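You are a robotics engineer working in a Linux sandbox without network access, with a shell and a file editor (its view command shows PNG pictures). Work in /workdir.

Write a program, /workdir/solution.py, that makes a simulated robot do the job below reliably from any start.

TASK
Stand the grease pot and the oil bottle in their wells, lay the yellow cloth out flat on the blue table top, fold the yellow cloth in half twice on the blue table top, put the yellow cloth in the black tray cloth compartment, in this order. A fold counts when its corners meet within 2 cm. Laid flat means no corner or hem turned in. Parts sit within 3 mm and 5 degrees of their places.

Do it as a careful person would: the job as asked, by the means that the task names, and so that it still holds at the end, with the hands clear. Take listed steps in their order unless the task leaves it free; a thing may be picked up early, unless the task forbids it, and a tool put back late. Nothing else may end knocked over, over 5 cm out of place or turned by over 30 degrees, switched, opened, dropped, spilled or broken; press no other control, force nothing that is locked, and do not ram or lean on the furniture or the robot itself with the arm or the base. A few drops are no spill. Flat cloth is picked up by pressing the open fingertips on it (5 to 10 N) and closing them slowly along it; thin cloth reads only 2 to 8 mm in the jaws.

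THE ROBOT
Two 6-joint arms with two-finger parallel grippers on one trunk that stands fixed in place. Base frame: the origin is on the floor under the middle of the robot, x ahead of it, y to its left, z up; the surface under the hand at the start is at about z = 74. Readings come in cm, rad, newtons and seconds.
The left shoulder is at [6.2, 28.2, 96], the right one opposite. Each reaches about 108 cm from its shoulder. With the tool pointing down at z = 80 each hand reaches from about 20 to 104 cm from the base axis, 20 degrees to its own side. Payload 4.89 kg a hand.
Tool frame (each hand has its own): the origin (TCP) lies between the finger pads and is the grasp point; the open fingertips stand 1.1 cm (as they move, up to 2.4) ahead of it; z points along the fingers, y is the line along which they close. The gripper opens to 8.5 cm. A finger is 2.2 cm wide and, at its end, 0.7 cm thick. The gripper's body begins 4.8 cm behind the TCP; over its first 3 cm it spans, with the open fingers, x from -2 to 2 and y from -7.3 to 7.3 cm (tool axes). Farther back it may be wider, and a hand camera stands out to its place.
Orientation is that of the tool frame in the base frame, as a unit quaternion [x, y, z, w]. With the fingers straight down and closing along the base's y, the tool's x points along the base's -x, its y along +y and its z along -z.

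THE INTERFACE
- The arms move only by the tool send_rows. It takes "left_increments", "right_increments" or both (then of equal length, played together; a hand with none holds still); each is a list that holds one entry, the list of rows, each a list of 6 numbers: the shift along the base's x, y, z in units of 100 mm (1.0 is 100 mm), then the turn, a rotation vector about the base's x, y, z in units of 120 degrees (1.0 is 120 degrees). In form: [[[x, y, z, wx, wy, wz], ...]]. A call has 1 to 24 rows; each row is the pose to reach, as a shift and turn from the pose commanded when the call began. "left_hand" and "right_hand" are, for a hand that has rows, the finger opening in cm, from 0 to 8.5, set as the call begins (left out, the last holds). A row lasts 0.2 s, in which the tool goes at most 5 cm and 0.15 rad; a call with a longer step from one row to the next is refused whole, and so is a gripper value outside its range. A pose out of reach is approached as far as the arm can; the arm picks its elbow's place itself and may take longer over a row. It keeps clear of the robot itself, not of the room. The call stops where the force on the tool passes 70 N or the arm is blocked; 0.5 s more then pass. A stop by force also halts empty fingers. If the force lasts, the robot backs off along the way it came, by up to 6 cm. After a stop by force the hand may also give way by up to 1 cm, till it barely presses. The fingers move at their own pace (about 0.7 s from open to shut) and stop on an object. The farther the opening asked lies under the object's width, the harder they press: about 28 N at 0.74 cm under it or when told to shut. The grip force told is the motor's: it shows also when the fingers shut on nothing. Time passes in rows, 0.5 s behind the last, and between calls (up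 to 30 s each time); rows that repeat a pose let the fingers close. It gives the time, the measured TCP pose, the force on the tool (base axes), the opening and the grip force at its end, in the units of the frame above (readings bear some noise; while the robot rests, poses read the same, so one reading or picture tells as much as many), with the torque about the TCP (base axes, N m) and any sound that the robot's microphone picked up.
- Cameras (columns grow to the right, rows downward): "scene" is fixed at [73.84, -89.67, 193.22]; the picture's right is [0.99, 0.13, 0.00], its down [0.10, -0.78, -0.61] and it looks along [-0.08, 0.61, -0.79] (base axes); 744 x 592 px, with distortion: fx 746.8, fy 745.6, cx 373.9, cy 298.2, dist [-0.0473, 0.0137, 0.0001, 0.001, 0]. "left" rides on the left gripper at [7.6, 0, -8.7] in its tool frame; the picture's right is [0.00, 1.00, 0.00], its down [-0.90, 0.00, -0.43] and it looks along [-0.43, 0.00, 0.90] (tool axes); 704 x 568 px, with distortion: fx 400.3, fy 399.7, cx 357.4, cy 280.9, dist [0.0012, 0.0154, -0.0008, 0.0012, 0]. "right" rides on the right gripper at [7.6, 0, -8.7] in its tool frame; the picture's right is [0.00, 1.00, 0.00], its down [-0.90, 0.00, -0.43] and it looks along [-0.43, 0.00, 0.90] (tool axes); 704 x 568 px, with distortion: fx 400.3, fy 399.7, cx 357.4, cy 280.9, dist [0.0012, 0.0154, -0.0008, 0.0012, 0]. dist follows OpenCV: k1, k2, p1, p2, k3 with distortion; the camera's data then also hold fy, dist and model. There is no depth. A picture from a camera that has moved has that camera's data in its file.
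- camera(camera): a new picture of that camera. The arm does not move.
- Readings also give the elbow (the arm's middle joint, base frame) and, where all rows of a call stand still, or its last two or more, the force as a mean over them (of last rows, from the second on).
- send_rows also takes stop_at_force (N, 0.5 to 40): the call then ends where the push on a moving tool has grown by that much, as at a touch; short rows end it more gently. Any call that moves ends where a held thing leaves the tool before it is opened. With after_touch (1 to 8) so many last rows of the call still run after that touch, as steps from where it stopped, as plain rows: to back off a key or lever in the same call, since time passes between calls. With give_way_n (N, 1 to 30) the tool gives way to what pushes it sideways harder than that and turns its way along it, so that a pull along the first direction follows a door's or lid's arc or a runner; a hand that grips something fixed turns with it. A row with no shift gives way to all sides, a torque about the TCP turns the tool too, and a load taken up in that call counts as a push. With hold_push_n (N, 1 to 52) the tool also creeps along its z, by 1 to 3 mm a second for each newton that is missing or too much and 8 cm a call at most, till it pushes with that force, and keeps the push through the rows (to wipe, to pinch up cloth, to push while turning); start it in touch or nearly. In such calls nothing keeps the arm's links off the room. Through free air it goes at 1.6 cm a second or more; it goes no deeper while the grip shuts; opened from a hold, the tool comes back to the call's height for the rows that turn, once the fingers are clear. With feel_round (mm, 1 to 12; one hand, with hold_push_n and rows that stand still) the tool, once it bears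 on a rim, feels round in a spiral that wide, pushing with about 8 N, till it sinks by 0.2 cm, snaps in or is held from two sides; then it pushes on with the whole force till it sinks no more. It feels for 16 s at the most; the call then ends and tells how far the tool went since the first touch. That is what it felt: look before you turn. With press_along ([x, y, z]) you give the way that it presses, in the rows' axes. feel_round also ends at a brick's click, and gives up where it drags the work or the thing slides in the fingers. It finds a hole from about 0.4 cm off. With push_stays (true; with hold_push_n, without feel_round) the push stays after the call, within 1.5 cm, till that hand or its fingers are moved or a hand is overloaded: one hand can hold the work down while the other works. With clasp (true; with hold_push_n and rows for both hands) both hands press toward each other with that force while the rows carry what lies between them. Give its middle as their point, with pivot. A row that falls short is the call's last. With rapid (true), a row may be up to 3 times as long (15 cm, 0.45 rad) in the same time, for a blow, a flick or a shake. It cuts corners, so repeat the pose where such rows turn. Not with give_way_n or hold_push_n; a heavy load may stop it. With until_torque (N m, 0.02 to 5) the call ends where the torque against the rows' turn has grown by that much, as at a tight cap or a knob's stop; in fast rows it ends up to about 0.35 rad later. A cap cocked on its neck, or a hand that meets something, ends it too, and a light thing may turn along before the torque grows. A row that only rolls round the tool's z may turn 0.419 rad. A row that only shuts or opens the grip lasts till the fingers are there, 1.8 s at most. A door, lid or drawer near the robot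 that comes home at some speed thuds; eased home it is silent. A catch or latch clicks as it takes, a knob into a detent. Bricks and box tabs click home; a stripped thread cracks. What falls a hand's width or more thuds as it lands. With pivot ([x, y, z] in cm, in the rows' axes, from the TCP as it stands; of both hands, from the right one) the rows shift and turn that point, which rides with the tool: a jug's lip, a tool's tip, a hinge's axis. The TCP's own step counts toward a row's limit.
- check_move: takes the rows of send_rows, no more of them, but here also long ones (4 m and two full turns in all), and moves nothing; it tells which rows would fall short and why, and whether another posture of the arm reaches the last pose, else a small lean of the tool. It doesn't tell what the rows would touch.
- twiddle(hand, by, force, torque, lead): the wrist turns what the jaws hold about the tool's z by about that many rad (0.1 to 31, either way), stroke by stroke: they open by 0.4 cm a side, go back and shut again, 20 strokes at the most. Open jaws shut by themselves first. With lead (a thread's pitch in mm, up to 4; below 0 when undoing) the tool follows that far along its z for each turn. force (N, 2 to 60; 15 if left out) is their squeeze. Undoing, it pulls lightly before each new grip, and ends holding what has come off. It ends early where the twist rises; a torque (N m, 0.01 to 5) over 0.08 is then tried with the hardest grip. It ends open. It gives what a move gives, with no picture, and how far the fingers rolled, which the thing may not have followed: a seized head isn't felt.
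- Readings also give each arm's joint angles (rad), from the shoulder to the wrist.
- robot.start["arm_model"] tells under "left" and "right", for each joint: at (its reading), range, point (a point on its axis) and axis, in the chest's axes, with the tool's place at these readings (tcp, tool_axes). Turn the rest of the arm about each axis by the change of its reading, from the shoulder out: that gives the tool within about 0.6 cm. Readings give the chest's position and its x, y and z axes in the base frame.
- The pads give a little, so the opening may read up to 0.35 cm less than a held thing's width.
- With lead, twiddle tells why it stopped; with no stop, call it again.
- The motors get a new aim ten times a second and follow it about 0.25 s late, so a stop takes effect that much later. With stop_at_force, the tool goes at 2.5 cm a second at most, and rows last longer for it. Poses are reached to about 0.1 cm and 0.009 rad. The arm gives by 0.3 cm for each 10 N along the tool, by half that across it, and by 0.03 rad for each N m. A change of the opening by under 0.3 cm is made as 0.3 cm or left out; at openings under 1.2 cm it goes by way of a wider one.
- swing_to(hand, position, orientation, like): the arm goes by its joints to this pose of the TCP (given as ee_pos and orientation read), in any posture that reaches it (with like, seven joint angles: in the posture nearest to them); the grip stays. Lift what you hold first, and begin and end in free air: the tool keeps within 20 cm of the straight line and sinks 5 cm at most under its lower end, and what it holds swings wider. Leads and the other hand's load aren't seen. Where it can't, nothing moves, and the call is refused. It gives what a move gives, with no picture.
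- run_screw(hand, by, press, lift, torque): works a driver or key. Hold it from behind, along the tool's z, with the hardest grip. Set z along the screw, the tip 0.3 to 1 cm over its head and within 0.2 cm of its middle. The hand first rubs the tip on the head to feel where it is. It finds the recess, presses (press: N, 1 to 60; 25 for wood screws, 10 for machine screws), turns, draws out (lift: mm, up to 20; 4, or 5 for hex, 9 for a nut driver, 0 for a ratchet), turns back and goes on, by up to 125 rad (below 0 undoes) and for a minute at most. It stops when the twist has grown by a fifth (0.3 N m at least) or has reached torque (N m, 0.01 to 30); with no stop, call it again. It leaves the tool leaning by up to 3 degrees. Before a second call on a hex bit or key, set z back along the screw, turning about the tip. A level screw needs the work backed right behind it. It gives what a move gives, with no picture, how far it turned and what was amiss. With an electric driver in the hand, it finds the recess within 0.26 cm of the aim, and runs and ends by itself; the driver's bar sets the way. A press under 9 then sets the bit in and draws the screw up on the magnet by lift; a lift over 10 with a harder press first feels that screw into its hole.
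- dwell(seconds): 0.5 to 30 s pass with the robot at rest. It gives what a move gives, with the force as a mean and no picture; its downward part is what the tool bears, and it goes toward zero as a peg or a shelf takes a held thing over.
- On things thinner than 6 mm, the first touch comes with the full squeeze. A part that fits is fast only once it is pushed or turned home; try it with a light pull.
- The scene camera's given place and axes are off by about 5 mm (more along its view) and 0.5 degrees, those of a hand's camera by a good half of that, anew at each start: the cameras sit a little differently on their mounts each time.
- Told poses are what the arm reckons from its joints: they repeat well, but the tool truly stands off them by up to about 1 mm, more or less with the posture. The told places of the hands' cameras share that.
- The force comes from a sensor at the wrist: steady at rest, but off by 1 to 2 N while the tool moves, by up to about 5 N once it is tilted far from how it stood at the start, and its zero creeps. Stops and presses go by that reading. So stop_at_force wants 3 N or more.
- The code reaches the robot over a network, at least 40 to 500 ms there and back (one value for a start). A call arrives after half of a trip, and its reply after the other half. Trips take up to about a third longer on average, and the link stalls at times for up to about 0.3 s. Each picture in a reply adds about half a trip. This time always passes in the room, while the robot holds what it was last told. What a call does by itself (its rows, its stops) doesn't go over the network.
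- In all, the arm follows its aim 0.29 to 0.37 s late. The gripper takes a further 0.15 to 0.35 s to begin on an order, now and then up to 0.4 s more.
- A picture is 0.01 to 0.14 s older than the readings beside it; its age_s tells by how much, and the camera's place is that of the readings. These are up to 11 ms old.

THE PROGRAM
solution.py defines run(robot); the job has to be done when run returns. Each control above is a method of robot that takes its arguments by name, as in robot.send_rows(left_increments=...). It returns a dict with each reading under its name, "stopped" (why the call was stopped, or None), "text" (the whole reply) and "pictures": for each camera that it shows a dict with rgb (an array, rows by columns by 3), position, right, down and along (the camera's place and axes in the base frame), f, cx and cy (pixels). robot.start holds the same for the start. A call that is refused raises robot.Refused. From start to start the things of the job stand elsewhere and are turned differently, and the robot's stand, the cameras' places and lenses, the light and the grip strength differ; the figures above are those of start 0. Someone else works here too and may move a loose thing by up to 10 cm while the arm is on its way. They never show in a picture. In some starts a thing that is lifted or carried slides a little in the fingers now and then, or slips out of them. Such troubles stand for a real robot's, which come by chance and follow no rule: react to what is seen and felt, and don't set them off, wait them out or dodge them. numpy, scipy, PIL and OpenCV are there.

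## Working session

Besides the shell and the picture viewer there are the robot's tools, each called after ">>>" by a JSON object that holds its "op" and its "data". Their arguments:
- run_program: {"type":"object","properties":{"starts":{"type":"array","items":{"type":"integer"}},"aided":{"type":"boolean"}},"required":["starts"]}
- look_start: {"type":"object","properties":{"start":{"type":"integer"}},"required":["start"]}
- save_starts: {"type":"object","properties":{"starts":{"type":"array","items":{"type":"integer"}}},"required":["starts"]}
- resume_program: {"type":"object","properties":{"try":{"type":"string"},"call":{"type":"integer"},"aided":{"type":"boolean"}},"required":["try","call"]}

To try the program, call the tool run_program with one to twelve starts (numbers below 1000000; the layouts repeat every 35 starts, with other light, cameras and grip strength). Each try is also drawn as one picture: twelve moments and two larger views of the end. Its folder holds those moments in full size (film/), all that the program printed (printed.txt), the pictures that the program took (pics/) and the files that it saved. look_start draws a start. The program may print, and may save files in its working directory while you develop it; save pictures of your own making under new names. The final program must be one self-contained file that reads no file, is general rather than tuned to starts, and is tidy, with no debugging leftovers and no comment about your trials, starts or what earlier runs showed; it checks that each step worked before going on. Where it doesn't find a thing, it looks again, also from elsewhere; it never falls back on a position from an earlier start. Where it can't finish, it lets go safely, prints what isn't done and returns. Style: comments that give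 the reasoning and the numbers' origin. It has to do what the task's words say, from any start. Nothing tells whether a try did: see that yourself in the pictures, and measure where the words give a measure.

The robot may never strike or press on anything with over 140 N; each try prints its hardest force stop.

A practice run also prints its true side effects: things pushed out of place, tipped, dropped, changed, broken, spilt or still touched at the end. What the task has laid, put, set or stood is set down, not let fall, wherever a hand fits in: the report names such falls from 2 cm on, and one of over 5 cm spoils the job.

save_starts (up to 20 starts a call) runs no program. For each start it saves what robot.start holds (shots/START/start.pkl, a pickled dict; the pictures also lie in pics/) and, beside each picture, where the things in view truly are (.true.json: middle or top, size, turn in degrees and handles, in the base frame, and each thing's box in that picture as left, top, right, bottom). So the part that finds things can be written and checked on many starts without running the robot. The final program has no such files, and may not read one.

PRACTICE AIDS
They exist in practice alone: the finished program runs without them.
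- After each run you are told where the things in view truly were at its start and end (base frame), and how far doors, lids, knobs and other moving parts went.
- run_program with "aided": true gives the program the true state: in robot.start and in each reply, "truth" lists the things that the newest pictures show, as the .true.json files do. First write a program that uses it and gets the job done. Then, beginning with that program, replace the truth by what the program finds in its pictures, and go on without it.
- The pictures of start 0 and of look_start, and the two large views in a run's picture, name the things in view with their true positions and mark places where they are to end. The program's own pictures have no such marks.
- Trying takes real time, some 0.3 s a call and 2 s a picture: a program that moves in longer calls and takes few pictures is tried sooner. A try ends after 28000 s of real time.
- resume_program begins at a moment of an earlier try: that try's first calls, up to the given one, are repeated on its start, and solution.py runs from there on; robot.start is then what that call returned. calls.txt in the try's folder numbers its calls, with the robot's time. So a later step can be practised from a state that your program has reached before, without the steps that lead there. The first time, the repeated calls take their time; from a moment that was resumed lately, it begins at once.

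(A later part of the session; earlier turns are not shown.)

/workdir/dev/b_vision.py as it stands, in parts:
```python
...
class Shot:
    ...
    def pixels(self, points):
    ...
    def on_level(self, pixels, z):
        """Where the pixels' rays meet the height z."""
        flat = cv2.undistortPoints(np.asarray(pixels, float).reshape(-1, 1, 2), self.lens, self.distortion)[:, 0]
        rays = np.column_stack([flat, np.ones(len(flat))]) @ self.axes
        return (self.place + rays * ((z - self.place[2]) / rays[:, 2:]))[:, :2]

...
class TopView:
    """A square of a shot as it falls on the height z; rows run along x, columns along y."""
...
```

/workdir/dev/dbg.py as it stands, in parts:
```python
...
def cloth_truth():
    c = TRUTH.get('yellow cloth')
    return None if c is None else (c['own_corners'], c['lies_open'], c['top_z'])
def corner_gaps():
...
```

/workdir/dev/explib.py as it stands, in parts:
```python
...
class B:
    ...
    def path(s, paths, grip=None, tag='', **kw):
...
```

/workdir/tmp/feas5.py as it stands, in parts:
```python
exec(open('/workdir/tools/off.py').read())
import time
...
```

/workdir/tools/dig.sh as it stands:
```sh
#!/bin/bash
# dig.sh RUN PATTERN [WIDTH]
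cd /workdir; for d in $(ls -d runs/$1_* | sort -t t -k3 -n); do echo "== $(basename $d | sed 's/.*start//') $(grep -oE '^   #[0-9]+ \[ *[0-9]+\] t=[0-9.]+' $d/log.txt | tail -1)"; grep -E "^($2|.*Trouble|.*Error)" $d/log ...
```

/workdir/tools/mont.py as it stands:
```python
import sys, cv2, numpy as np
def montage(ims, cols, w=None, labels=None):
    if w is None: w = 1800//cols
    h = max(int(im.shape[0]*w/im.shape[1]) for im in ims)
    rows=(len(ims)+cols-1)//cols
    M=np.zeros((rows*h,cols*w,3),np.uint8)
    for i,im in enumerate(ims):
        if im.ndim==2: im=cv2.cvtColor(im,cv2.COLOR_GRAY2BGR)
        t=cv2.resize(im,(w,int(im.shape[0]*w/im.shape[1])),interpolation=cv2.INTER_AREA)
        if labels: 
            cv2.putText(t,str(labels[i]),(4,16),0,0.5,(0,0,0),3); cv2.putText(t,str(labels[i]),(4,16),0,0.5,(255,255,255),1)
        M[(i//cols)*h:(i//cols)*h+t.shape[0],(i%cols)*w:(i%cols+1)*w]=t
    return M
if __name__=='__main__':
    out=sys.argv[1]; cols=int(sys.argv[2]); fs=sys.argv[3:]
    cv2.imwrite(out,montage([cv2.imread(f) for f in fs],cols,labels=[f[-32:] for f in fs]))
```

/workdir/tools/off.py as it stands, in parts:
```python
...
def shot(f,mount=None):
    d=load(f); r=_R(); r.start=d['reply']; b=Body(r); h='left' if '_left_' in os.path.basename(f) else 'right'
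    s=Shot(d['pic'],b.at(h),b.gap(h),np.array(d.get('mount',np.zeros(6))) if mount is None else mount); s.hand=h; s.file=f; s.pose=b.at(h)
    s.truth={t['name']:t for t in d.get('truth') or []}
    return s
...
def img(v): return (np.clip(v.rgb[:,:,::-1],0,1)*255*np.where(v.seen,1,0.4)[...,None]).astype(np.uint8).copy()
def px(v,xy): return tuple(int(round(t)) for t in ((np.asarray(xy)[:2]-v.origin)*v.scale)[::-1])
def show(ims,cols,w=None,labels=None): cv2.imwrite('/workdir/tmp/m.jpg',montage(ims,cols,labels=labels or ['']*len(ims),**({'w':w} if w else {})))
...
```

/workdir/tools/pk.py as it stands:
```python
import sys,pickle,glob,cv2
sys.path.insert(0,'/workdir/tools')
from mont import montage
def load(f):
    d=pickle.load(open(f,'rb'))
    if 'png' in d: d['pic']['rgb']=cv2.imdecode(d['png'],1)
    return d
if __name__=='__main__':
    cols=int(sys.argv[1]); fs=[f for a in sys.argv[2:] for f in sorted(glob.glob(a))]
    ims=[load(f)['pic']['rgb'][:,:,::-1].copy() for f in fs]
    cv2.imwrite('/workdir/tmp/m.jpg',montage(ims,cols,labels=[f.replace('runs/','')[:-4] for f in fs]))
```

```bash
cd /workdir; tools/dig.sh 055 'FOLD1|STACK|WEDGED|Attempt|FOLDED|SHIFT' 170 | cut -c1-150 | head -150
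```

```text
== 700    #739 [ 2876] t=1492.7
SHIFT left [-0.4  -0.16] True
SHIFT right [-0.98 -0.04] True
FOLD1 carried2 T-B [1.8 0.  1.4] [2.5 0.6 0. ] z [1.1 0.8]
FOLD1 smoothed2 T-B [-0.6 -0.2  1.3] [0.1 0.6 1.4] z [0.4 0.2]
FOLDED? 2 [-0.   0.4 -0.2  0.8] [0.2 0.7 0.1 0.2] [0.5 0.2 0.2 0.3] ridges 0 0
SHIFT right [-1.29 -2.2 ] True
SHIFT left [-1.95  1.23] True
STACK carried4 3d 15.2 xy 15.2 [(3, [-1.9, -3.0, 1.5]), (2, [-1.5, -3.2, 2.6]), (1, [5.2, 9.8, 0.9]), (0, [-2.0, -3.6, 0.1])]
STACK smoothed4 3d 15.3 xy 15.3 [(3, [-2.7, -2.8, 0.9]), (2, [-1.4, -3.9, 0.6]), (1, [5.3, 9.8, 0.8]), (0, [-1.2, -3.2, 0.0])]
FOLDED? 4 [-0.2  0.3  1.   1.1] [1.  1.1 0.1 0.5] [0.2 0.2 0.1 0.1] ridges 393 393
Attempt 1 at the cloth has failed: the corners of a fold do not meet.
SHIFT left [-0.58  0.98] True
SHIFT right [ 0.17 -0.38] True
FOLD1 carried2 T-B [ 0.9 -0.3  0.3] [1.5 0.1 1.1] z [0.  0.7]
FOLD1 smoothed2 T-B [ 0.1 -0.2  0.2] [0.5 0.  0.4] z [0.  0.7]
FOLDED? 2 [-0.3 -0.1  0.   0.6] [0.  0.2 0.3 0.1] [0.2 0.2 0.1 0.2] ridges 0 0
SHIFT right [-0.41 -0.85] True
SHIFT left [-1.06  1.17] True
STACK carried4 3d 2.6 xy 2.0 [(1, [-0.0, -0.6, 1.0]), (0, [0.2, 0.2, 1.9]), (3, [0.2, 1.2, 2.3]), (2, [-0.4, -0.8, 0.7])]
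STACK smoothed4 3d 0.9 xy 0.6 [(1, [-0.0, 0.2, 0.9]), (0, [0.0, -0.1, 1.0]), (3, [0.2, -0.2, 1.3]), (2, [-0.2, 0.1, 0.6])]
FOLDED? 4 [-0.3 -0.1  0.4  0.4] [0.6 0.1 0.2 0.2] [0.2 0.3 0.1 0.1] ridges 0 0
FOLDED? 4 [-0.3 -0.1  0.2  0.3] [0.6 0.2 0.2 0.2] [0.1 0.3 0.1 0.1] ridges 0 0
WEDGED 0.85 0.38 37.1
STACK down 3d 1.2 xy 0.7 [(1, [-0.0, -0.1, 1.5]), (0, [0.2, 0.0, 1.7]), (3, [0.3, 0.1, 2.0]), (2, [-0.4, -0.1, 1.1])]
STACK drawn 3d 1.2 xy 0.7 [(1, [-0.1, -0.0, 1.5]), (0, [0.1, -0.0, 1.7]), (3, [0.2, 0.2, 2.1]), (2, [-0.4, -0.1, 1.1])]
STACK end 3d 0.9 xy 0.8 [(1, [-0.2, 0.2, 1.2]), (0, [0.2, -0.1, 1.1]), (3, [0.3, -0.3, 1.4]), (2, [-0.4, 0.1, 0.9])]
FOLDED? 4 [0.4 0.4 0.4 1.1] [0.6 0.2 0.4 0.3] [0.1 0.1 0.1 0.1] ridges 22 0
== 701    #782 [ 3181] t=1567.7
SHIFT left [-0.49  0.16] True
SHIFT right [-1.09  0.08] True
FOLD1 carried2 T-B [ 1.  -0.1  0. ] [0.4 1.6 0.5] z [1.4 0. ]
FOLD1 smoothed2 T-B [0.6 0.2 0.2] [0.5 1.6 0.2] z [1.1 0. ]
FOLDED? 2 [-0.3 -0.1  0.3  0.7] [0.  0.1 0.1 0.2] [0.1 0.1 0.2 0.2] ridges 0 0
SHIFT right [-0.83 -0.7 ] True
SHIFT left [-1.21  0.94] True
STACK carried4 3d 4.5 xy 3.9 [(3, [-0.0, -0.7, 0.2]), (2, [1.0, 1.1, 2.5]), (1, [-0.4, 1.7, 2.3]), (0, [-0.5, -2.2, 0.0])]
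STACK smoothed4 3d 3.3 xy 3.1 [(3, [0.6, 2.0, 0.1]), (2, [0.1, -1.1, 0.0]), (1, [-0.2, -1.0, 1.3]), (0, [-0.5, 0.0, 0.0])]
STACK smoothed4 3d 7.2 xy 7.2 [(3, [0.7, 3.2, 0.1]), (2, [-0.8, -0.9, 0.0]), (1, [0.7, -4.0, 0.9]), (0, [-0.6, 1.7, 0.0])]
Attempt 1 at the cloth has failed: the corners of a fold do not meet.
SHIFT left [-0.7   0.36] True
SHIFT right [-0.42  0.39] True
FOLD1 carried2 T-B [ 1.1 -1.1  0.6] [0.7 0.3 0. ] z [0.6 0.4]
FOLD1 smoothed2 T-B [ 0.2 -0.5  0.5] [0.3 0.1 0.1] z [0.4 0.2]
FOLDED? 2 [-0.1 -0.1  0.1  0.8] [0.  0.1 0.2 0.3] [0.3 0.2 0.2 0.1] ridges 0 0
SHIFT right [-0.77 -0.55] True
SHIFT left [-1.23  0.91] True
STACK carried4 3d 3.1 xy 2.0 [(2, [0.0, -0.5, 0.3]), (3, [0.2, -0.2, 1.7]), (0, [0.0, 1.4, 2.4]), (1, [-0.3, -0.6, 0.1])]
STACK smoothed4 3d 1.2 xy 1.0 [(2, [0.0, 0.4, 0.2]), (3, [0.3, -0.6, 0.6]), (0, [0.0, -0.1, 0.6]), (1, [-0.3, 0.2, 0.0])]
FOLDED? 4 [0.1 0.1 0.2 0.5] [0.2 0.6 0.  0.2] [0.1 0.2 0.1 0.1] ridges 0 0
FOLDED? 4 [0.1 0.1 0.2 0.5] [0.2 0.6 0.  0.2] [0.1 0.2 0.1 0.1] ridges 0 0
WEDGED 0.85 0.41 24.9
STACK down 3d 1.3 xy 0.8 [(2, [0.2, 0.0, 0.6]), (3, [0.0, -0.3, 1.6]), (0, [-0.2, 0.4, 1.7]), (1, [-0.1, -0.1, 0.5])]
STACK drawn 3d 1.3 xy 0.7 [(2, [0.2, -0.0, 0.6]), (3, [0.0, -0.2, 1.6]), (0, [-0.2, 0.4, 1.7]), (1, [-0.1, -0.1, 0.5])]
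STACK end 3d 0.7 xy 0.4 [(2, [0.2, 0.1, 0.5]), (3, [0.0, -0.2, 1.0]), (0, [-0.2, 0.1, 1.0]), (1, [0.0, 0.1, 0.4])]
FOLDED? 4 [0.4 0.4 0.4 0.6] [0.4 0.1 0.2 0.3] [0.2 0.1 0.1 0.1] ridges 0 0
== 702    #402 [ 1596] t=819.6
SHIFT left [-0.   -0.14] True
SHIFT right [-1.19  0.6 ] True
FOLD1 carried2 T-B [ 0.8 -0.2  0.5] [-0.6  0.8  0. ] z [0. 0.]
FOLD1 smoothed2 T-B [ 0.5 -0.1  0.4] [-0.7  0.9  0. ] z [0. 0.]
FOLDED? 2 [-0.1  0.5  0.1  0.8] [0.5 0.5 0.3 0. ] [0.2 0.3 0.2 0.4] ridges 0 0
SHIFT left [-0.4   0.21] True
SHIFT right [-0.52 -0.21] True
STACK carried4 3d 3.3 xy 2.7 [(0, [-0.4, -0.4, 0.1]), (1, [0.0, -0.3, 1.8]), (2, [0.1, 1.8, 1.9]), (3, [0.2, -0.9, 0.0])]
STACK smoothed4 3d 2.1 xy 1.7 [(0, [-0.2, 0.1, 0.0]), (1, [-0.1, -0.7, 1.1]), (2, [0.0, 1.0, 1.6]), (3, [0.2, -0.4, 0.0])]
FOLDED? 4 [-1.2  0.3  0.4  1.1] [0.7 0.  0.4 0.5] [0.1 0.5 0.2 0.1] ridges 0 0
FOLDED? 4 [-1.1  0.3  0.4  1.1] [0.7 0.  0.3 0.5] [0.1 0.4 0.2 0.1] ridges 0 0
WEDGED 0.85 0.84 34.7
STACK down 3d 5.8 xy 5.8 [(0, [0.5, -1.2, 1.9]), (1, [1.1, -1.1, 1.9]), (2, [-2.4, 3.6, 1.5]), (3, [0.8, -1.2, 1.6])]
STACK drawn 3d 5.6 xy 5.6 [(0, [0.5, -1.2, 1.8]), (1, [1.1, -1.0, 1.8]), (2, [-2.4, 3.4, 1.5]), (3, [0.8, -1.2, 1.5])]
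STACK end 3d 5.6 xy 5.6 [(0, [0.5, -1.2, 1.8]), (1, [1.1, -1.0, 1.8]), (2, [-2.4, 3.4, 1.5]), (3, [0.8, -1.2, 1.5])]
Attempt 1 at the cloth has failed: the cloth does not come to lie folded in its compartment.
SHIFT left [-1.58  0.57] True
SHIFT right [-1.4   0.14] True
FOLD1 carried2 T-B [ 23.9 -11.8  -0.5] [ 2.1 -0.1  0.2] z [1.2 1.1]
Attempt 2 at the cloth has failed: the corners of a fold do not meet.
== 703    #617 [ 1984] t=1019.4
SHIFT left [-1.29 -0.  ] True
SHIFT right [-1.11  0.4 ] True
FOLD1 carried2 T-B [ 0.3 -0.5  0.1] [ 0.4  0.8 -0.9] z [1.4 1.4]
FOLD1 smoothed2 T-B [ 0.6 -0.6  0. ] [ 1.   0.2 -0.8] z [1.1 1. ]
FOLDED? 2 [-0.   0.1  0.4  0.8] [0.1 0.  0.1 0.2] [0.2 0.2 0.2 0.3] ridges 102 0
SHIFT right [-0.25 -1.08] True
SHIFT left [-0.66  0.43] True
STACK carried4 3d 4.0 xy 3.9 [(3, [-0.6, 0.9, 0.2]), (2, [1.8, -1.3, 0.3]), (1, [0.6, -0.1, 1.8]), (0, [-1.6, 0.7, 1.0])]
STACK smoothed4 3d 4.0 xy 4.0 [(3, [-0.6, 1.5, 0.2]), (2, [1.2, -1.2, 0.0]), (1, [0.9, -1.7, 0.6]), (0, [-1.6, 1.4, 0.9])]
FOLDED? 4 [0.6 1.  1.2 1.9] [0.8 1.3 0.2 0.6] [1.4 0.1 0.1 0.2] ridges 16 0
Attempt 1 at the cloth has failed: the corners of a fold do not meet.
SHIFT left [-0.57  0.7 ] True
SHIFT right [ 0.02 -0.6 ] True
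FOLD1 carried2 T-B [ 0.8  0.  -0.1] [0.4 0.4 0.9] z [0.3 0.2]
FOLD1 smoothed2 T-B [0.1 0.3 0. ] [0.4 0.4 0.7] z [0.1 0.2]
FOLDED? 2 [-0.2 -0.   0.4  0.8] [0.  0.2 0.4 0.1] [0.2 0.2 0.1 0.2] ridges 0 0
SHIFT right [-0.31 -0.54] True
SHIFT left [-1.08  0.93] True
STACK carried4 3d 19.0 xy 18.9 [(1, [-2.1, -4.4, 0.9]), (0, [-2.4, -2.4, 1.7]), (3, [6.9, 11.6, 2.4]), (2, [-2.5, -4.8, 0.2])]
STACK smoothed4 3d 17.6 xy 17.5 [(1, [-2.3, -3.4, 0.8]), (0, [-2.8, -3.2, 1.0]), (3, [7.8, 10.3, 1.7]), (2, [-2.7, -3.7, 0.1])]
FOLDED? 4 [-0.1 -0.   0.3  0.4] [0.3 0.  0.2 0.2] [0.1 0.2 0.1 0.1] ridges 464 316
Attempt 2 at the cloth has failed: the corners of a fold do not meet.
== 704    #749 [ 3155] t=1429.0
SHIFT left [-1.27  0.52] True
SHIFT right [-1.09 -0.27] True
FOLD1 carried2 T-B [ 1.9 -0.2  1.5] [0.4 0.1 0.2] z [0.2 1.3]
FOLD1 smoothed2 T-B [ 0.7 -0.2  1.1] [ 0.4 -0.1  0.2] z [0.1 1.2]
FOLDED? 2 [-0.8  0.2  0.1  0.7] [0.  0.3 0.2 0.1] [0.2 0.2 0.2 0.1] ridges 12 0
SHIFT right [-0.35 -0.53] True
SHIFT left [-0.86  0.29] True
STACK carried4 3d 13.0 xy 13.0 [(0, [-0.8, -3.3, 1.4]), (3, [-0.3, -2.1, 1.2]), (2, [2.1, 9.0, 1.8]), (1, [-1.0, -3.6, 1.1])]
STACK smoothed4 3d 2.2 xy 2.2 [(0, [-0.3, 0.3, 0.5]), (3, [0.4, -1.4, 0.0]), (2, [0.3, 0.3, 0.6]), (1, [-0.4, 0.6, 0.5])]
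STACK smoothed4 3d 2.0 xy 1.9 [(0, [-0.2, 0.4, 0.5]), (3, [-0.0, -1.3, 0.0]), (2, [0.6, 0.4, 0.6]), (1, [-0.2, 0.6, 0.4])]
STACK smoothed4 3d 1.8 xy 1.7 [(0, [-0.4, 0.4, 0.6]), (3, [-0.2, -1.1, 0.0]), (2, [0.6, 0.1, 0.5]), (1, [-0.0, 0.6, 0.4])]
FOLDED? 4 [-0.   0.7  0.8  0.9] [1.1 0.5 0.5 0.6] [0.6 0.4 0.2 0.6] ridges 128 16
FOLDED? 4 [-0.   0.8  0.9  1. ] [1.1 0.8 0.4 0.5] [0.7 0.5 0.2 0.5] ridges 119 3
WEDGED 0.85 0.39 42.8
STACK down 3d 2.8 xy 2.7 [(0, [-0.2, 0.8, 1.0]), (3, [0.5, -1.6, 0.4]), (2, [0.3, -0.3, 1.2]), (1, [-0.5, 0.9, 1.0])]
STACK drawn 3d 2.8 xy 2.7 [(0, [-0.3, 0.8, 1.0]), (3, [0.5, -1.5, 0.4]), (2, [0.2, -0.2, 1.2]), (1, [-0.5, 1.0, 1.0])]
STACK end 3d 3.0 xy 3.0 [(0, [-0.4, 1.0, 0.9]), (3, [0.5, -1.6, 0.4]), (2, [0.4, -0.4, 1.1]), (1, [-0.6, 1.2, 0.9])]
FOLDED? 4 [0.7 1.  1.  2. ] [0.4 1.  0.  0.6] [0.8 0.1 0.1 0.1] ridges 81 52
Attempt 1 at the cloth has failed: the cloth does not come to lie folded in its compartment.
SHIFT left [-0.32  0.4 ] True
SHIFT right [-0.48 -0.5 ] True
FOLD1 carried2 T-B [ 0.1 -0.1  1.2] [0.5 0.7 0.1] z [0.1 0.4]
FOLD1 smoothed2 T-B [-1.7 -0.4  0. ] [0.  0.4 0.2] z [0.1 0.1]
FOLDED? 2 [-1.  -0.8 -0.4  1. ] [0.2 0.  0.  0.3] [0.6 0.4 0.2 0.3] ridges 0 0
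SHIFT right [-0.06  0.14] True
SHIFT left [-0.75 -0.32] True
STACK carried4 3d 3.6 xy 3.2 [(3, [-0.2, -0.2, 0.2]), (0, [-1.4, -0.3, 0.3]), (1, [1.7, 0.6, 1.8]), (2, [-0.2, -0.2, 0.0])]
STACK smoothed4 3d 3.0 xy 2.6 [(3, [-0.2, 0.6, 0.2]), (0, [-0.9, -1.2, 0.0]), (1, [1.3, 0.2, 1.5]), (2, [-0.3, 0.5, 0.0])]
STACK smoothed4 3d 2.7 xy 2.2 [(3, [0.1, 0.7, 0.0]), (0, [-0.8, -1.1, 0.0]), (1, [1.3, -0.5, 1.6]), (2, [-0.4, 0.8, 0.0])]
FOLDED? 4 [-0.3 -0.1  0.1  0.5] [0.7 0.7 0.6 0.7] [0.2 0.6 0.2 0.1] ridges 46 4
FOLDED? 4 [-0.3 -0.1  0.1  0.6] [0.8 0.7 0.6 0.7] [0.2 0.6 0.2 0.1] ridges 63 6
WEDGED 0.85 0.76 13.3
STACK down 3d 2.9 xy 2.5 [(3, [0.0, 0.9, 0.6]), (0, [-1.0, -1.3, 0.4]), (1, [1.3, -0.2, 1.7]), (2, [-0.3, 0.8, 0.4])]
STACK drawn 3d 2.9 xy 2.5 [(3, [0.0, 0.8, 0.6]), (0, [-1.0, -1.3, 0.4]), (1, [1.3, -0.2, 1.7]), (2, [-0.3, 0.8, 0.4])]
STACK end 3d 3.0 xy 2.7 [(3, [-0.0, 0.8, 0.5]), (0, [-1.0, -1.5, 0.4]), (1, [1.5, -0.4, 1.6]), (2, [-0.4, 0.9, 0.4])]
FOLDED? 4 [-1.2 -0.3 -0.2  1.7] [0.6 0.6 0.5 0.8] [0.2 0.3 0.4 0.7] ridges 0 0
== 705    #453 [ 1406] t=809.8
SHIFT left [-0.7  0.2] True
SHIFT right [-0.93  0.11] True
FOLD1 carried2 T-B [ 1.2 -0.4  1.8] [0.3 1.1 0.1] z [0.  0.4]
FOLD1 smoothed2 T-B [-0.2 -0.1  0.7] [0.5 1.3 0.1] z [0.  0.1]
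FOLDED? 2 [-0.  -0.   0.3  0.8] [0.2 0.3 0.2 0.1] [0.1 0.2 0.1 0.1] ridges 0 0
SHIFT right [-0.42 -1.15] True
SHIFT left [-1.27  1.05] True
STACK carried4 3d 2.2 xy 1.5 [(3, [0.4, -0.2, 0.2]), (2, [-0.0, 0.0, 1.4]), (1, [0.4, 0.6, 1.7]), (0, [-0.6, -0.5, 0.1])]
STACK smoothed4 3d 1.4 xy 1.4 [(3, [0.7, 0.4, 0.1]), (2, [-0.0, -0.3, 0.6]), (1, [0.1, -0.1, 1.3]), (0, [-0.6, 0.0, 0.5])]
FOLDED? 4 [-0.2  0.3  0.5  0.6] [0.8 0.2 0.1 0.5] [0.3 0.3 0.1 0.1] ridges 33 0
FOLDED? 4 [-0.1  0.4  0.5  0.7] [0.8 0.2 0.2 0.5] [0.2 0.3 0.1 0. ] ridges 35 0
WEDGED 0.85 0.71 23.6
```

```bash
cd /workdir; tools/dig.sh 055 'FOLD1|STACK (carried|smoothed|end)|WEDGED|Attempt' 170 | cut -c1-135 | sed -n '/== 706/,$p'
```

```text
== 706    #720 [ 2657] t=1538.5
FOLD1 carried2 T-B [1.2 0.9 1.6] [1.6 0.3 1.4] z [0.  0.3]
FOLD1 smoothed2 T-B [0.1 1.1 1.3] [0.6 0.1 0.6] z [0.  0.2]
STACK carried4 3d 3.8 xy 3.3 [(3, [-0.3, -0.4, 0.9]), (0, [0.6, -0.5, 2.4]), (1, [0.2, 2.0, 1.9]), (2, [-0.4, -1.2, 0.0])]
STACK smoothed4 3d 2.1 xy 1.3 [(3, [-0.3, 0.4, 0.6]), (0, [0.3, -0.6, 1.6]), (1, [0.2, 0.7, 1.8]), (2, [-0.2, -0.4, 0.0])]
WEDGED 0.85 0.43 9.2
STACK end 3d 2.5 xy 1.9 [(3, [-0.2, 0.2, 0.9]), (0, [0.4, -0.8, 1.8]), (1, [-0.0, 1.2, 2.2]), (2, [-0.1, -0.6, 0.4])]
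== 711    #327 [  993] t=548.5
FOLD1 carried2 T-B [ 0.4 -0.4  1.6] [ 0.3 -0.1  2.1] z [0.2 0. ]
FOLD1 smoothed2 T-B [-0.5 -0.2  1.3] [-0.7  0.1  1.2] z [0.1 0. ]
STACK carried4 3d 2.7 xy 2.2 [(0, [-0.8, -0.6, 0.4]), (1, [-0.1, 0.1, 1.8]), (2, [0.9, 0.9, 2.0]), (3, [-0.1, -0.4, 0.0])]
STACK smoothed4 3d 1.8 xy 1.1 [(0, [-0.6, 0.0, 0.2]), (1, [0.0, -0.4, 1.2]), (2, [0.5, 0.0, 1.6]), (3, [0.1, 0.2, 0.0])]
WEDGED 0.85 0.73 9.7
STACK end 3d 1.1 xy 0.9 [(0, [-0.5, -0.3, 0.6]), (1, [0.3, 0.1, 0.7]), (2, [0.1, 0.2, 1.4]), (3, [0.0, 0.0, 0.4])]
== 712    #509 [ 1621] t=833.4
FOLD1 carried2 T-B [ 1.4 -0.5  2.2] [0.5 1.2 0.2] z [0. 0.]
FOLD1 smoothed2 T-B [ 0.5 -0.7  1.5] [0.2 2.1 0.2] z [0. 0.]
STACK carried4 3d 3.3 xy 2.7 [(0, [0.0, 0.9, 0.2]), (1, [0.3, -1.1, 0.5]), (2, [-0.3, 1.4, 1.9]), (3, [-0.2, -1.3, 0.0])]
STACK smoothed4 3d 2.6 xy 2.3 [(0, [0.0, 1.6, 0.1]), (1, [0.2, -0.7, 0.1]), (2, [0.1, -0.4, 1.7]), (3, [-0.3, -0.6, 0.0])]
WEDGED 0.8 0.35 35.4
STACK end 3d 2.8 xy 2.6 [(0, [0.2, 1.8, 0.6]), (1, [0.2, -0.8, 0.4]), (2, [0.1, -0.6, 2.0]), (3, [-0.3, -0.5, 0.4])]
== 724    #1657 [ 4297] t=2794.0
FOLD1 carried2 T-B [ 4.3 -0.1  0.9] [ 2.9  0.4 -0.5] z [0.7 1. ]
FOLD1 smoothed2 T-B [4.9 0.6 0. ] [ 3.8  0.7 -0.5] z [0.7 0.9]
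STACK carried4 3d 6.5 xy 6.5 [(0, [1.3, 0.5, 0.3]), (1, [3.7, 0.1, 0.7]), (2, [-2.1, -0.3, 1.4]), (3, [-2.8, -0.3, 0.8])]
STACK smoothed4 3d 6.7 xy 6.7 [(0, [1.7, 0.6, 0.3]), (1, [3.6, -0.2, 0.4]), (2, [-2.1, -0.8, 0.1]), (3, [-3.1, 0.3, 0.7])]
WEDGED 0.75 0.8 32.1
STACK end 3d 6.3 xy 6.3 [(0, [2.0, -0.1, 0.7]), (1, [3.3, -0.5, 0.9]), (2, [-2.4, 0.2, 0.8]), (3, [-2.9, 0.4, 1.0])]
== 725    #733 [ 2532] t=1252.8
FOLD1 carried2 T-B [0.5 0.  0.1] [1.4 0.4 1. ] z [0.8 0.7]
FOLD1 smoothed2 T-B [0.3 0.1 0. ] [0.4 0.4 0.7] z [0.7 0.6]
STACK carried4 3d 2.4 xy 1.9 [(3, [-0.3, 0.3, 1.2]), (0, [0.2, -1.1, 0.7]), (1, [0.6, 0.8, 2.1]), (2, [-0.5, -0.1, 0.6])]
STACK smoothed4 3d 2.7 xy 2.7 [(3, [-0.1, 1.2, 0.6]), (0, [-0.1, -1.5, 0.2]), (1, [0.2, -0.6, 1.2]), (2, [-0.1, 1.0, 0.3])]
WEDGED 0.85 0.88 21.0
STACK end 3d 2.7 xy 2.7 [(3, [-0.0, 0.9, 0.9]), (0, [0.2, -1.8, 0.5]), (1, [-0.0, 0.0, 1.9]), (2, [-0.1, 0.9, 0.7])]
Attempt 1 at the cloth has failed: the cloth does not come to lie folded in its compartment.
FOLD1 carried2 T-B [1.4 0.2 0. ] [1.5 0.7 1.1] z [1.4 0.5]
FOLD1 smoothed2 T-B [0.5 0.2 0.1] [0.  0.4 0.3] z [1.1 0.6]
STACK carried4 3d 1.8 xy 0.7 [(0, [-0.1, 0.4, 0.3]), (1, [0.1, -0.3, 1.6]), (2, [0.2, -0.2, 1.8]), (3, [-0.3, 0.0, 0.1])]
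STACK smoothed4 3d 1.8 xy 1.7 [(0, [-0.0, 1.0, 0.3]), (1, [0.1, -0.8, 0.6]), (2, [-0.0, -0.8, 0.8]), (3, [-0.0, 0.5, 0.1])]
WEDGED 0.85 0.83 8.1
STACK end 3d 2.1 xy 2.1 [(0, [0.1, 1.1, 0.6]), (1, [0.1, -1.0, 0.7]), (2, [-0.2, -0.8, 0.7]), (3, [0.1, 0.6, 0.4])]
== 733    #989 [ 3513] t=1966.8
FOLD1 carried2 T-B [1.7 0.2 1.6] [1.6 0.1 0.8] z [0.  0.6]
FOLD1 smoothed2 T-B [0.5 0.1 1.1] [0.  0.  0.5] z [0.  0.5]
STACK carried4 3d 3.2 xy 2.8 [(0, [-0.3, -1.1, 0.6]), (1, [0.3, 0.6, 1.8]), (2, [0.3, 1.6, 2.0]), (3, [-0.3, -1.1, 0.4])]
STACK smoothed4 3d 2.3 xy 1.8 [(0, [-0.3, -0.6, 0.5]), (1, [0.3, 0.5, 1.6]), (2, [0.3, 1.0, 1.9]), (3, [-0.2, -0.8, 0.4])]
STACK smoothed4 3d 1.4 xy 0.9 [(0, [-0.3, -0.2, 0.4]), (1, [0.3, 0.2, 1.0]), (2, [0.3, 0.3, 1.4]), (3, [-0.2, -0.4, 0.3])]
WEDGED 0.85 0.0 25.7
WEDGED 0.85 0.75 22.3
STACK end 3d 3.0 xy 1.8 [(0, [-0.4, 0.3, 0.5]), (1, [0.4, 0.2, 2.9]), (2, [0.0, 0.7, 3.0]), (3, [-0.1, -1.1, 0.6])]
Attempt 1 at the cloth has failed: the cloth does not come to lie folded in its compartment.
FOLD1 carried2 T-B [2.5 0.  1. ] [ 0.9 -1.3  1.3] z [0.6 0. ]
FOLD1 smoothed2 T-B [ 1.2 -0.2  0.3] [-1.  -2.5  0.6] z [0.5 0. ]
FOLD1 smoothed2 T-B [ 0.7 -0.2  0.7] [-0.7 -2.7  0.4] z [0.4 0. ]
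STACK carried4 3d 15.3 xy 15.3 [(2, [-1.2, -4.3, 0.6]), (1, [-0.9, -4.5, 1.8]), (0, [3.2, 10.2, 0.9]), (3, [-1.1, -1.5, 0.0])]
STACK smoothed4 3d 3.7 xy 3.5 [(2, [-0.2, -0.6, 0.0]), (1, [0.1, -1.2, 1.1]), (0, [-0.2, -0.5, 1.7]), (3, [0.2, 2.2, 0.0])]
STACK smoothed4 3d 4.9 xy 4.7 [(2, [-0.5, -0.4, 0.0]), (1, [-0.1, -1.3, 0.5]), (0, [0.1, -1.5, 1.4]), (3, [0.7, 3.2, 0.1])]
STACK smoothed4 3d 5.7 xy 5.7 [(2, [-0.5, -0.1, 0.0]), (1, [-0.3, -1.2, 0.0]), (0, [-0.1, -2.2, 0.5]), (3, [0.9, 3.4, 0.1])]
WEDGED 0.85 0.0 25.1
WEDGED 0.85 0.0 28.0
WEDGED 0.85 0.0 25.9
Attempt 2 at the cloth has failed: the cloth does not come to lie folded in its compartment.
```

```bash
cd /workdir; for s in 700 701 702 703 704 705 706 711 712 724 725 733; do f=runs/055_start$s/log.txt; echo "$s lays: $(grep -c ^TAUT $f) fetch: $(grep -c ^FETCH $f) smooth: $(grep -c ^SMOOTH $f) retry: $(grep -c ^RETRY $f) calls $(grep -oE '^   #[0-9]+' $f | tail -1) pics $(grep -c ' PIC ' $f)"; done; ls runs/055_start700 | head -100 | tr '\n' ' '
```

```text
700 lays: 5 fetch: 0 smooth: 23 retry: 1 calls    #739 pics 134
701 lays: 7 fetch: 0 smooth: 21 retry: 4 calls    #782 pics 142
702 lays: 2 fetch: 1 smooth: 7 retry: 2 calls    #402 pics 94
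703 lays: 5 fetch: 0 smooth: 17 retry: 2 calls    #617 pics 113
704 lays: 9 fetch: 0 smooth: 17 retry: 1 calls    #749 pics 136
705 lays: 2 fetch: 0 smooth: 12 retry: 0 calls    #453 pics 94
706 lays: 5 fetch: 0 smooth: 22 retry: 1 calls    #720 pics 147
711 lays: 1 fetch: 0 smooth: 8 retry: 0 calls    #327 pics 78
712 lays: 3 fetch: 0 smooth: 14 retry: 2 calls    #509 pics 107
724 lays: 12 fetch: 0 smooth: 60 retry: 0 calls    #1657 pics 334
725 lays: 5 fetch: 0 smooth: 17 retry: 0 calls    #733 pics 141
733 lays: 7 fetch: 0 smooth: 24 retry: 0 calls    #989 pics 205
calls.txt film film.png log.txt p002_left_survey-calibrate.pkl p003_right_survey-calibrate.pkl p005_left_calibrate.pkl p007_left_calibrate.pkl p009_left_calibrate.pkl p011_left_calibrate.pkl p013_left_calibrate.pkl p015_right_calibrate.pkl p017_right_calibrate.pkl p019_right_calibrate.pkl p021_right_calibrate.pkl p023_right_calibrate.pkl p025_left_find_part-stand_in_well.pkl p027_left_find_tray-stand_in_well.pkl p029_left_pick_up-stand_in_well.pkl p032_left_pick_up-stand_in_well.pkl p042_left_find_tray-in_well.pkl p044_left_find_part-stand_in_well.pkl p046_left_find_part-stand_in_well.pkl p048_left_find_tray-stand_in_well.pkl p050_left_pick_up-stand_in_well.pkl p053_left_pick_up-stand_in_well.pkl p069_left_find_tray-in_well.pkl p071_right_find_cloth-lay_flat.pkl p073_left_lies_as_seen-<genexpr>-hover.pkl p074_right_lies_as_seen-<genexpr>-hover.pkl p090_right_find_cloth-lay_flat.pkl p092_left_lies_as_seen-<genexpr>-hover.pkl p093_right_lies_as_seen-<genexpr>-hover.pkl p109_right_find_cloth-lay_flat.pkl p111_right_tip_of-settle_tips.pkl p113_right_tip_of-settle_tips.pkl p129_left_tip_of-settle_tips.pkl p131_left_tip_of-settle_tips.pkl p133_left_tip_of-settle_tips.pkl p135_left_tip_of-settle_tips.pkl p151_right_tip_of-settle_tips.pkl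 p153_right_tip_of-settle_tips.pkl p169_right_find_cloth-settle_tips.pkl p171_right_tip_of-settle_tips.pkl p173_right_tip_of-settle_tips.pkl p175_left_tip_of-settle_tips.pkl p177_left_tip_of-settle_tips.pkl p193_right_tip_of-settle_tips.pkl p195_right_tip_of-settle_tips.pkl p197_right_find_cloth-settle_tips.pkl p199_left_tip_of-settle_tips.pkl p201_left_tip_of-settle_tips.pkl p217_right_find_cloth-settle_tips.pkl p219_left_tip_of-settle_tips.pkl p221_left_tip_of-settle_tips.pkl p223_right_find_cloth-settle_tips.pkl p225_left_lies_as_seen-<genexpr>-hover.pkl p226_right_lies_as_seen-<genexpr>-hover.pkl p235_left_shift_of-carry_over-fold_in_half.pkl p236_right_shift_of-carry_over-fold_in_half.pkl p241_right_find_cloth-find_folded.pkl p271_right_find_cloth-find_folded.pkl p276_right_lies_as_seen-<genexpr>-hover.pkl p277_left_lies_as_seen-<genexpr>-hover.pkl p287_right_shift_of-carry_over-fold_in_half.pkl p288_left_shift_of-carry_over-fold_in_half.pkl p294_right_find_cloth-find_folded.pkl p324_right_find_cloth-find_folded.pkl p328_right_find_cloth-lay_flat.pkl p330_right_find_cloth-lay_flat.pkl p332_left_lies_as_seen-<genexpr>-hover.pkl p333_right_lies_as_seen-<genexpr>-hover.pkl p349_right_find_cloth-lay_flat.pkl p351_right_find_cloth-lay_flat.pkl p353_left_lies_as_seen-<genexpr>-hover.pkl p354_right_lies_as_seen-<genexpr>-hover.pkl p363_left_next_try-take-lay_flat.pkl p379_right_find_cloth-lay_flat.pkl p381_left_lies_as_seen-<genexpr>-hover.pkl p382_right_lies_as_seen-<genexpr>-hover.pkl p398_right_find_cloth-lay_flat.pkl p400_right_tip_of-settle_tips.pkl p402_right_tip_of-settle_tips.pkl p413_left_tip_of-settle_tips.pkl p415_left_tip_of-settle_tips.pkl p431_left_tip_of-settle_tips.pkl p433_left_tip_of-settle_tips.pkl p446_right_tip_of-settle_tips.pkl p448_right_tip_of-settle_tips.pkl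 p464_right_find_cloth-settle_tips.pkl p466_right_tip_of-settle_tips.pkl p468_right_tip_of-settle_tips.pkl p470_left_tip_of-settle_tips.pkl p472_left_tip_of-settle_tips.pkl p488_left_tip_of-settle_tips.pkl p490_left_tip_of-settle_tips.pkl p492_right_tip_of-settle_tips.pkl p494_right_tip_of-settle_tips.pkl p512_right_find_cloth-settle_tips.pkl p514_left_tip_of-settle_tips.pkl 
```

```bash
cd /workdir; for s in 700 701 702 703 704 705 706 711 712 724 725 733; do ls runs/055_start$s/*find_folded* | sed 's/.*\/p//; s/_.*//' | sort -n | tr '\n' ' '; echo; done; cat > tools/pick.py <<'EOF'
"pick.py COLS WIDTH run_start:call,call... : top views of these pictures (env SIZE, RAW), with the true corners"
exec(open('/workdir/tools/off.py').read())
cols,w=int(sys.argv[1]),int(sys.argv[2]); ims=[];lab=[]
for a in sys.argv[3:]:
    a,_,ns=a.partition(':')
    for n in ns.split(','):
        f=glob.glob(f'/workdir/runs/{a}/p{int(n):03d}_*.pkl')[0]
        s=shot(f); t=s.truth.get('yellow cloth')
        c=np.array(t['own_corners']) if t else np.zeros((0,3)); size=float(os.environ.get('SIZE',46))
        if os.environ.get('RAW') or not t:
            im=s.rgb[:,:,::-1].copy(); P=lambda q:tuple(int(round(v)) for v in s.pixels(q))
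        else:
            v=TopView(s,t['centre'][:2],size,74.3,w/size); im=img(v); P=lambda q:px(v,s.on_level(s.pixels(q),74.3)[0])
        for k,q in enumerate(c):
            cv2.circle(im,P(q),2,(0,0,255),1); cv2.putText(im,f'{k}',P(q+[-0.3,0.3,0]),0,0.35,(0,0,200),1)
        ims.append(im); lab.append(a.split('start')[-1]+' '+os.path.basename(f)[:5])
show(ims,cols,w=w,labels=lab)
EOF
```

```text
241 271 294 324 598 628 651 681 687 
193 223 253 292 313 639 669 692 723 729 
199 229 248 278 284 394 
229 259 282 312 524 554 577 609 
221 251 274 310 330 350 356 583 613 636 670 690 696 
311 341 362 394 400 
582 612 632 662 668 
190 220 239 269 275 
368 398 421 451 457 
1519 1549 1569 1599 1605 
325 355 377 410 416 592 622 642 674 680 
386 416 439 471 489 495 516 786 816 832 855 886 902 918 924 945 966 
```

```bash
cd /workdir; SIZE=36 python3 tools/pick.py 4 480 055_start712:368,398,421,451 055_start725:592,622,642,674 055_start724:1519,1549,1569,1599
```

```text
(no output)
```

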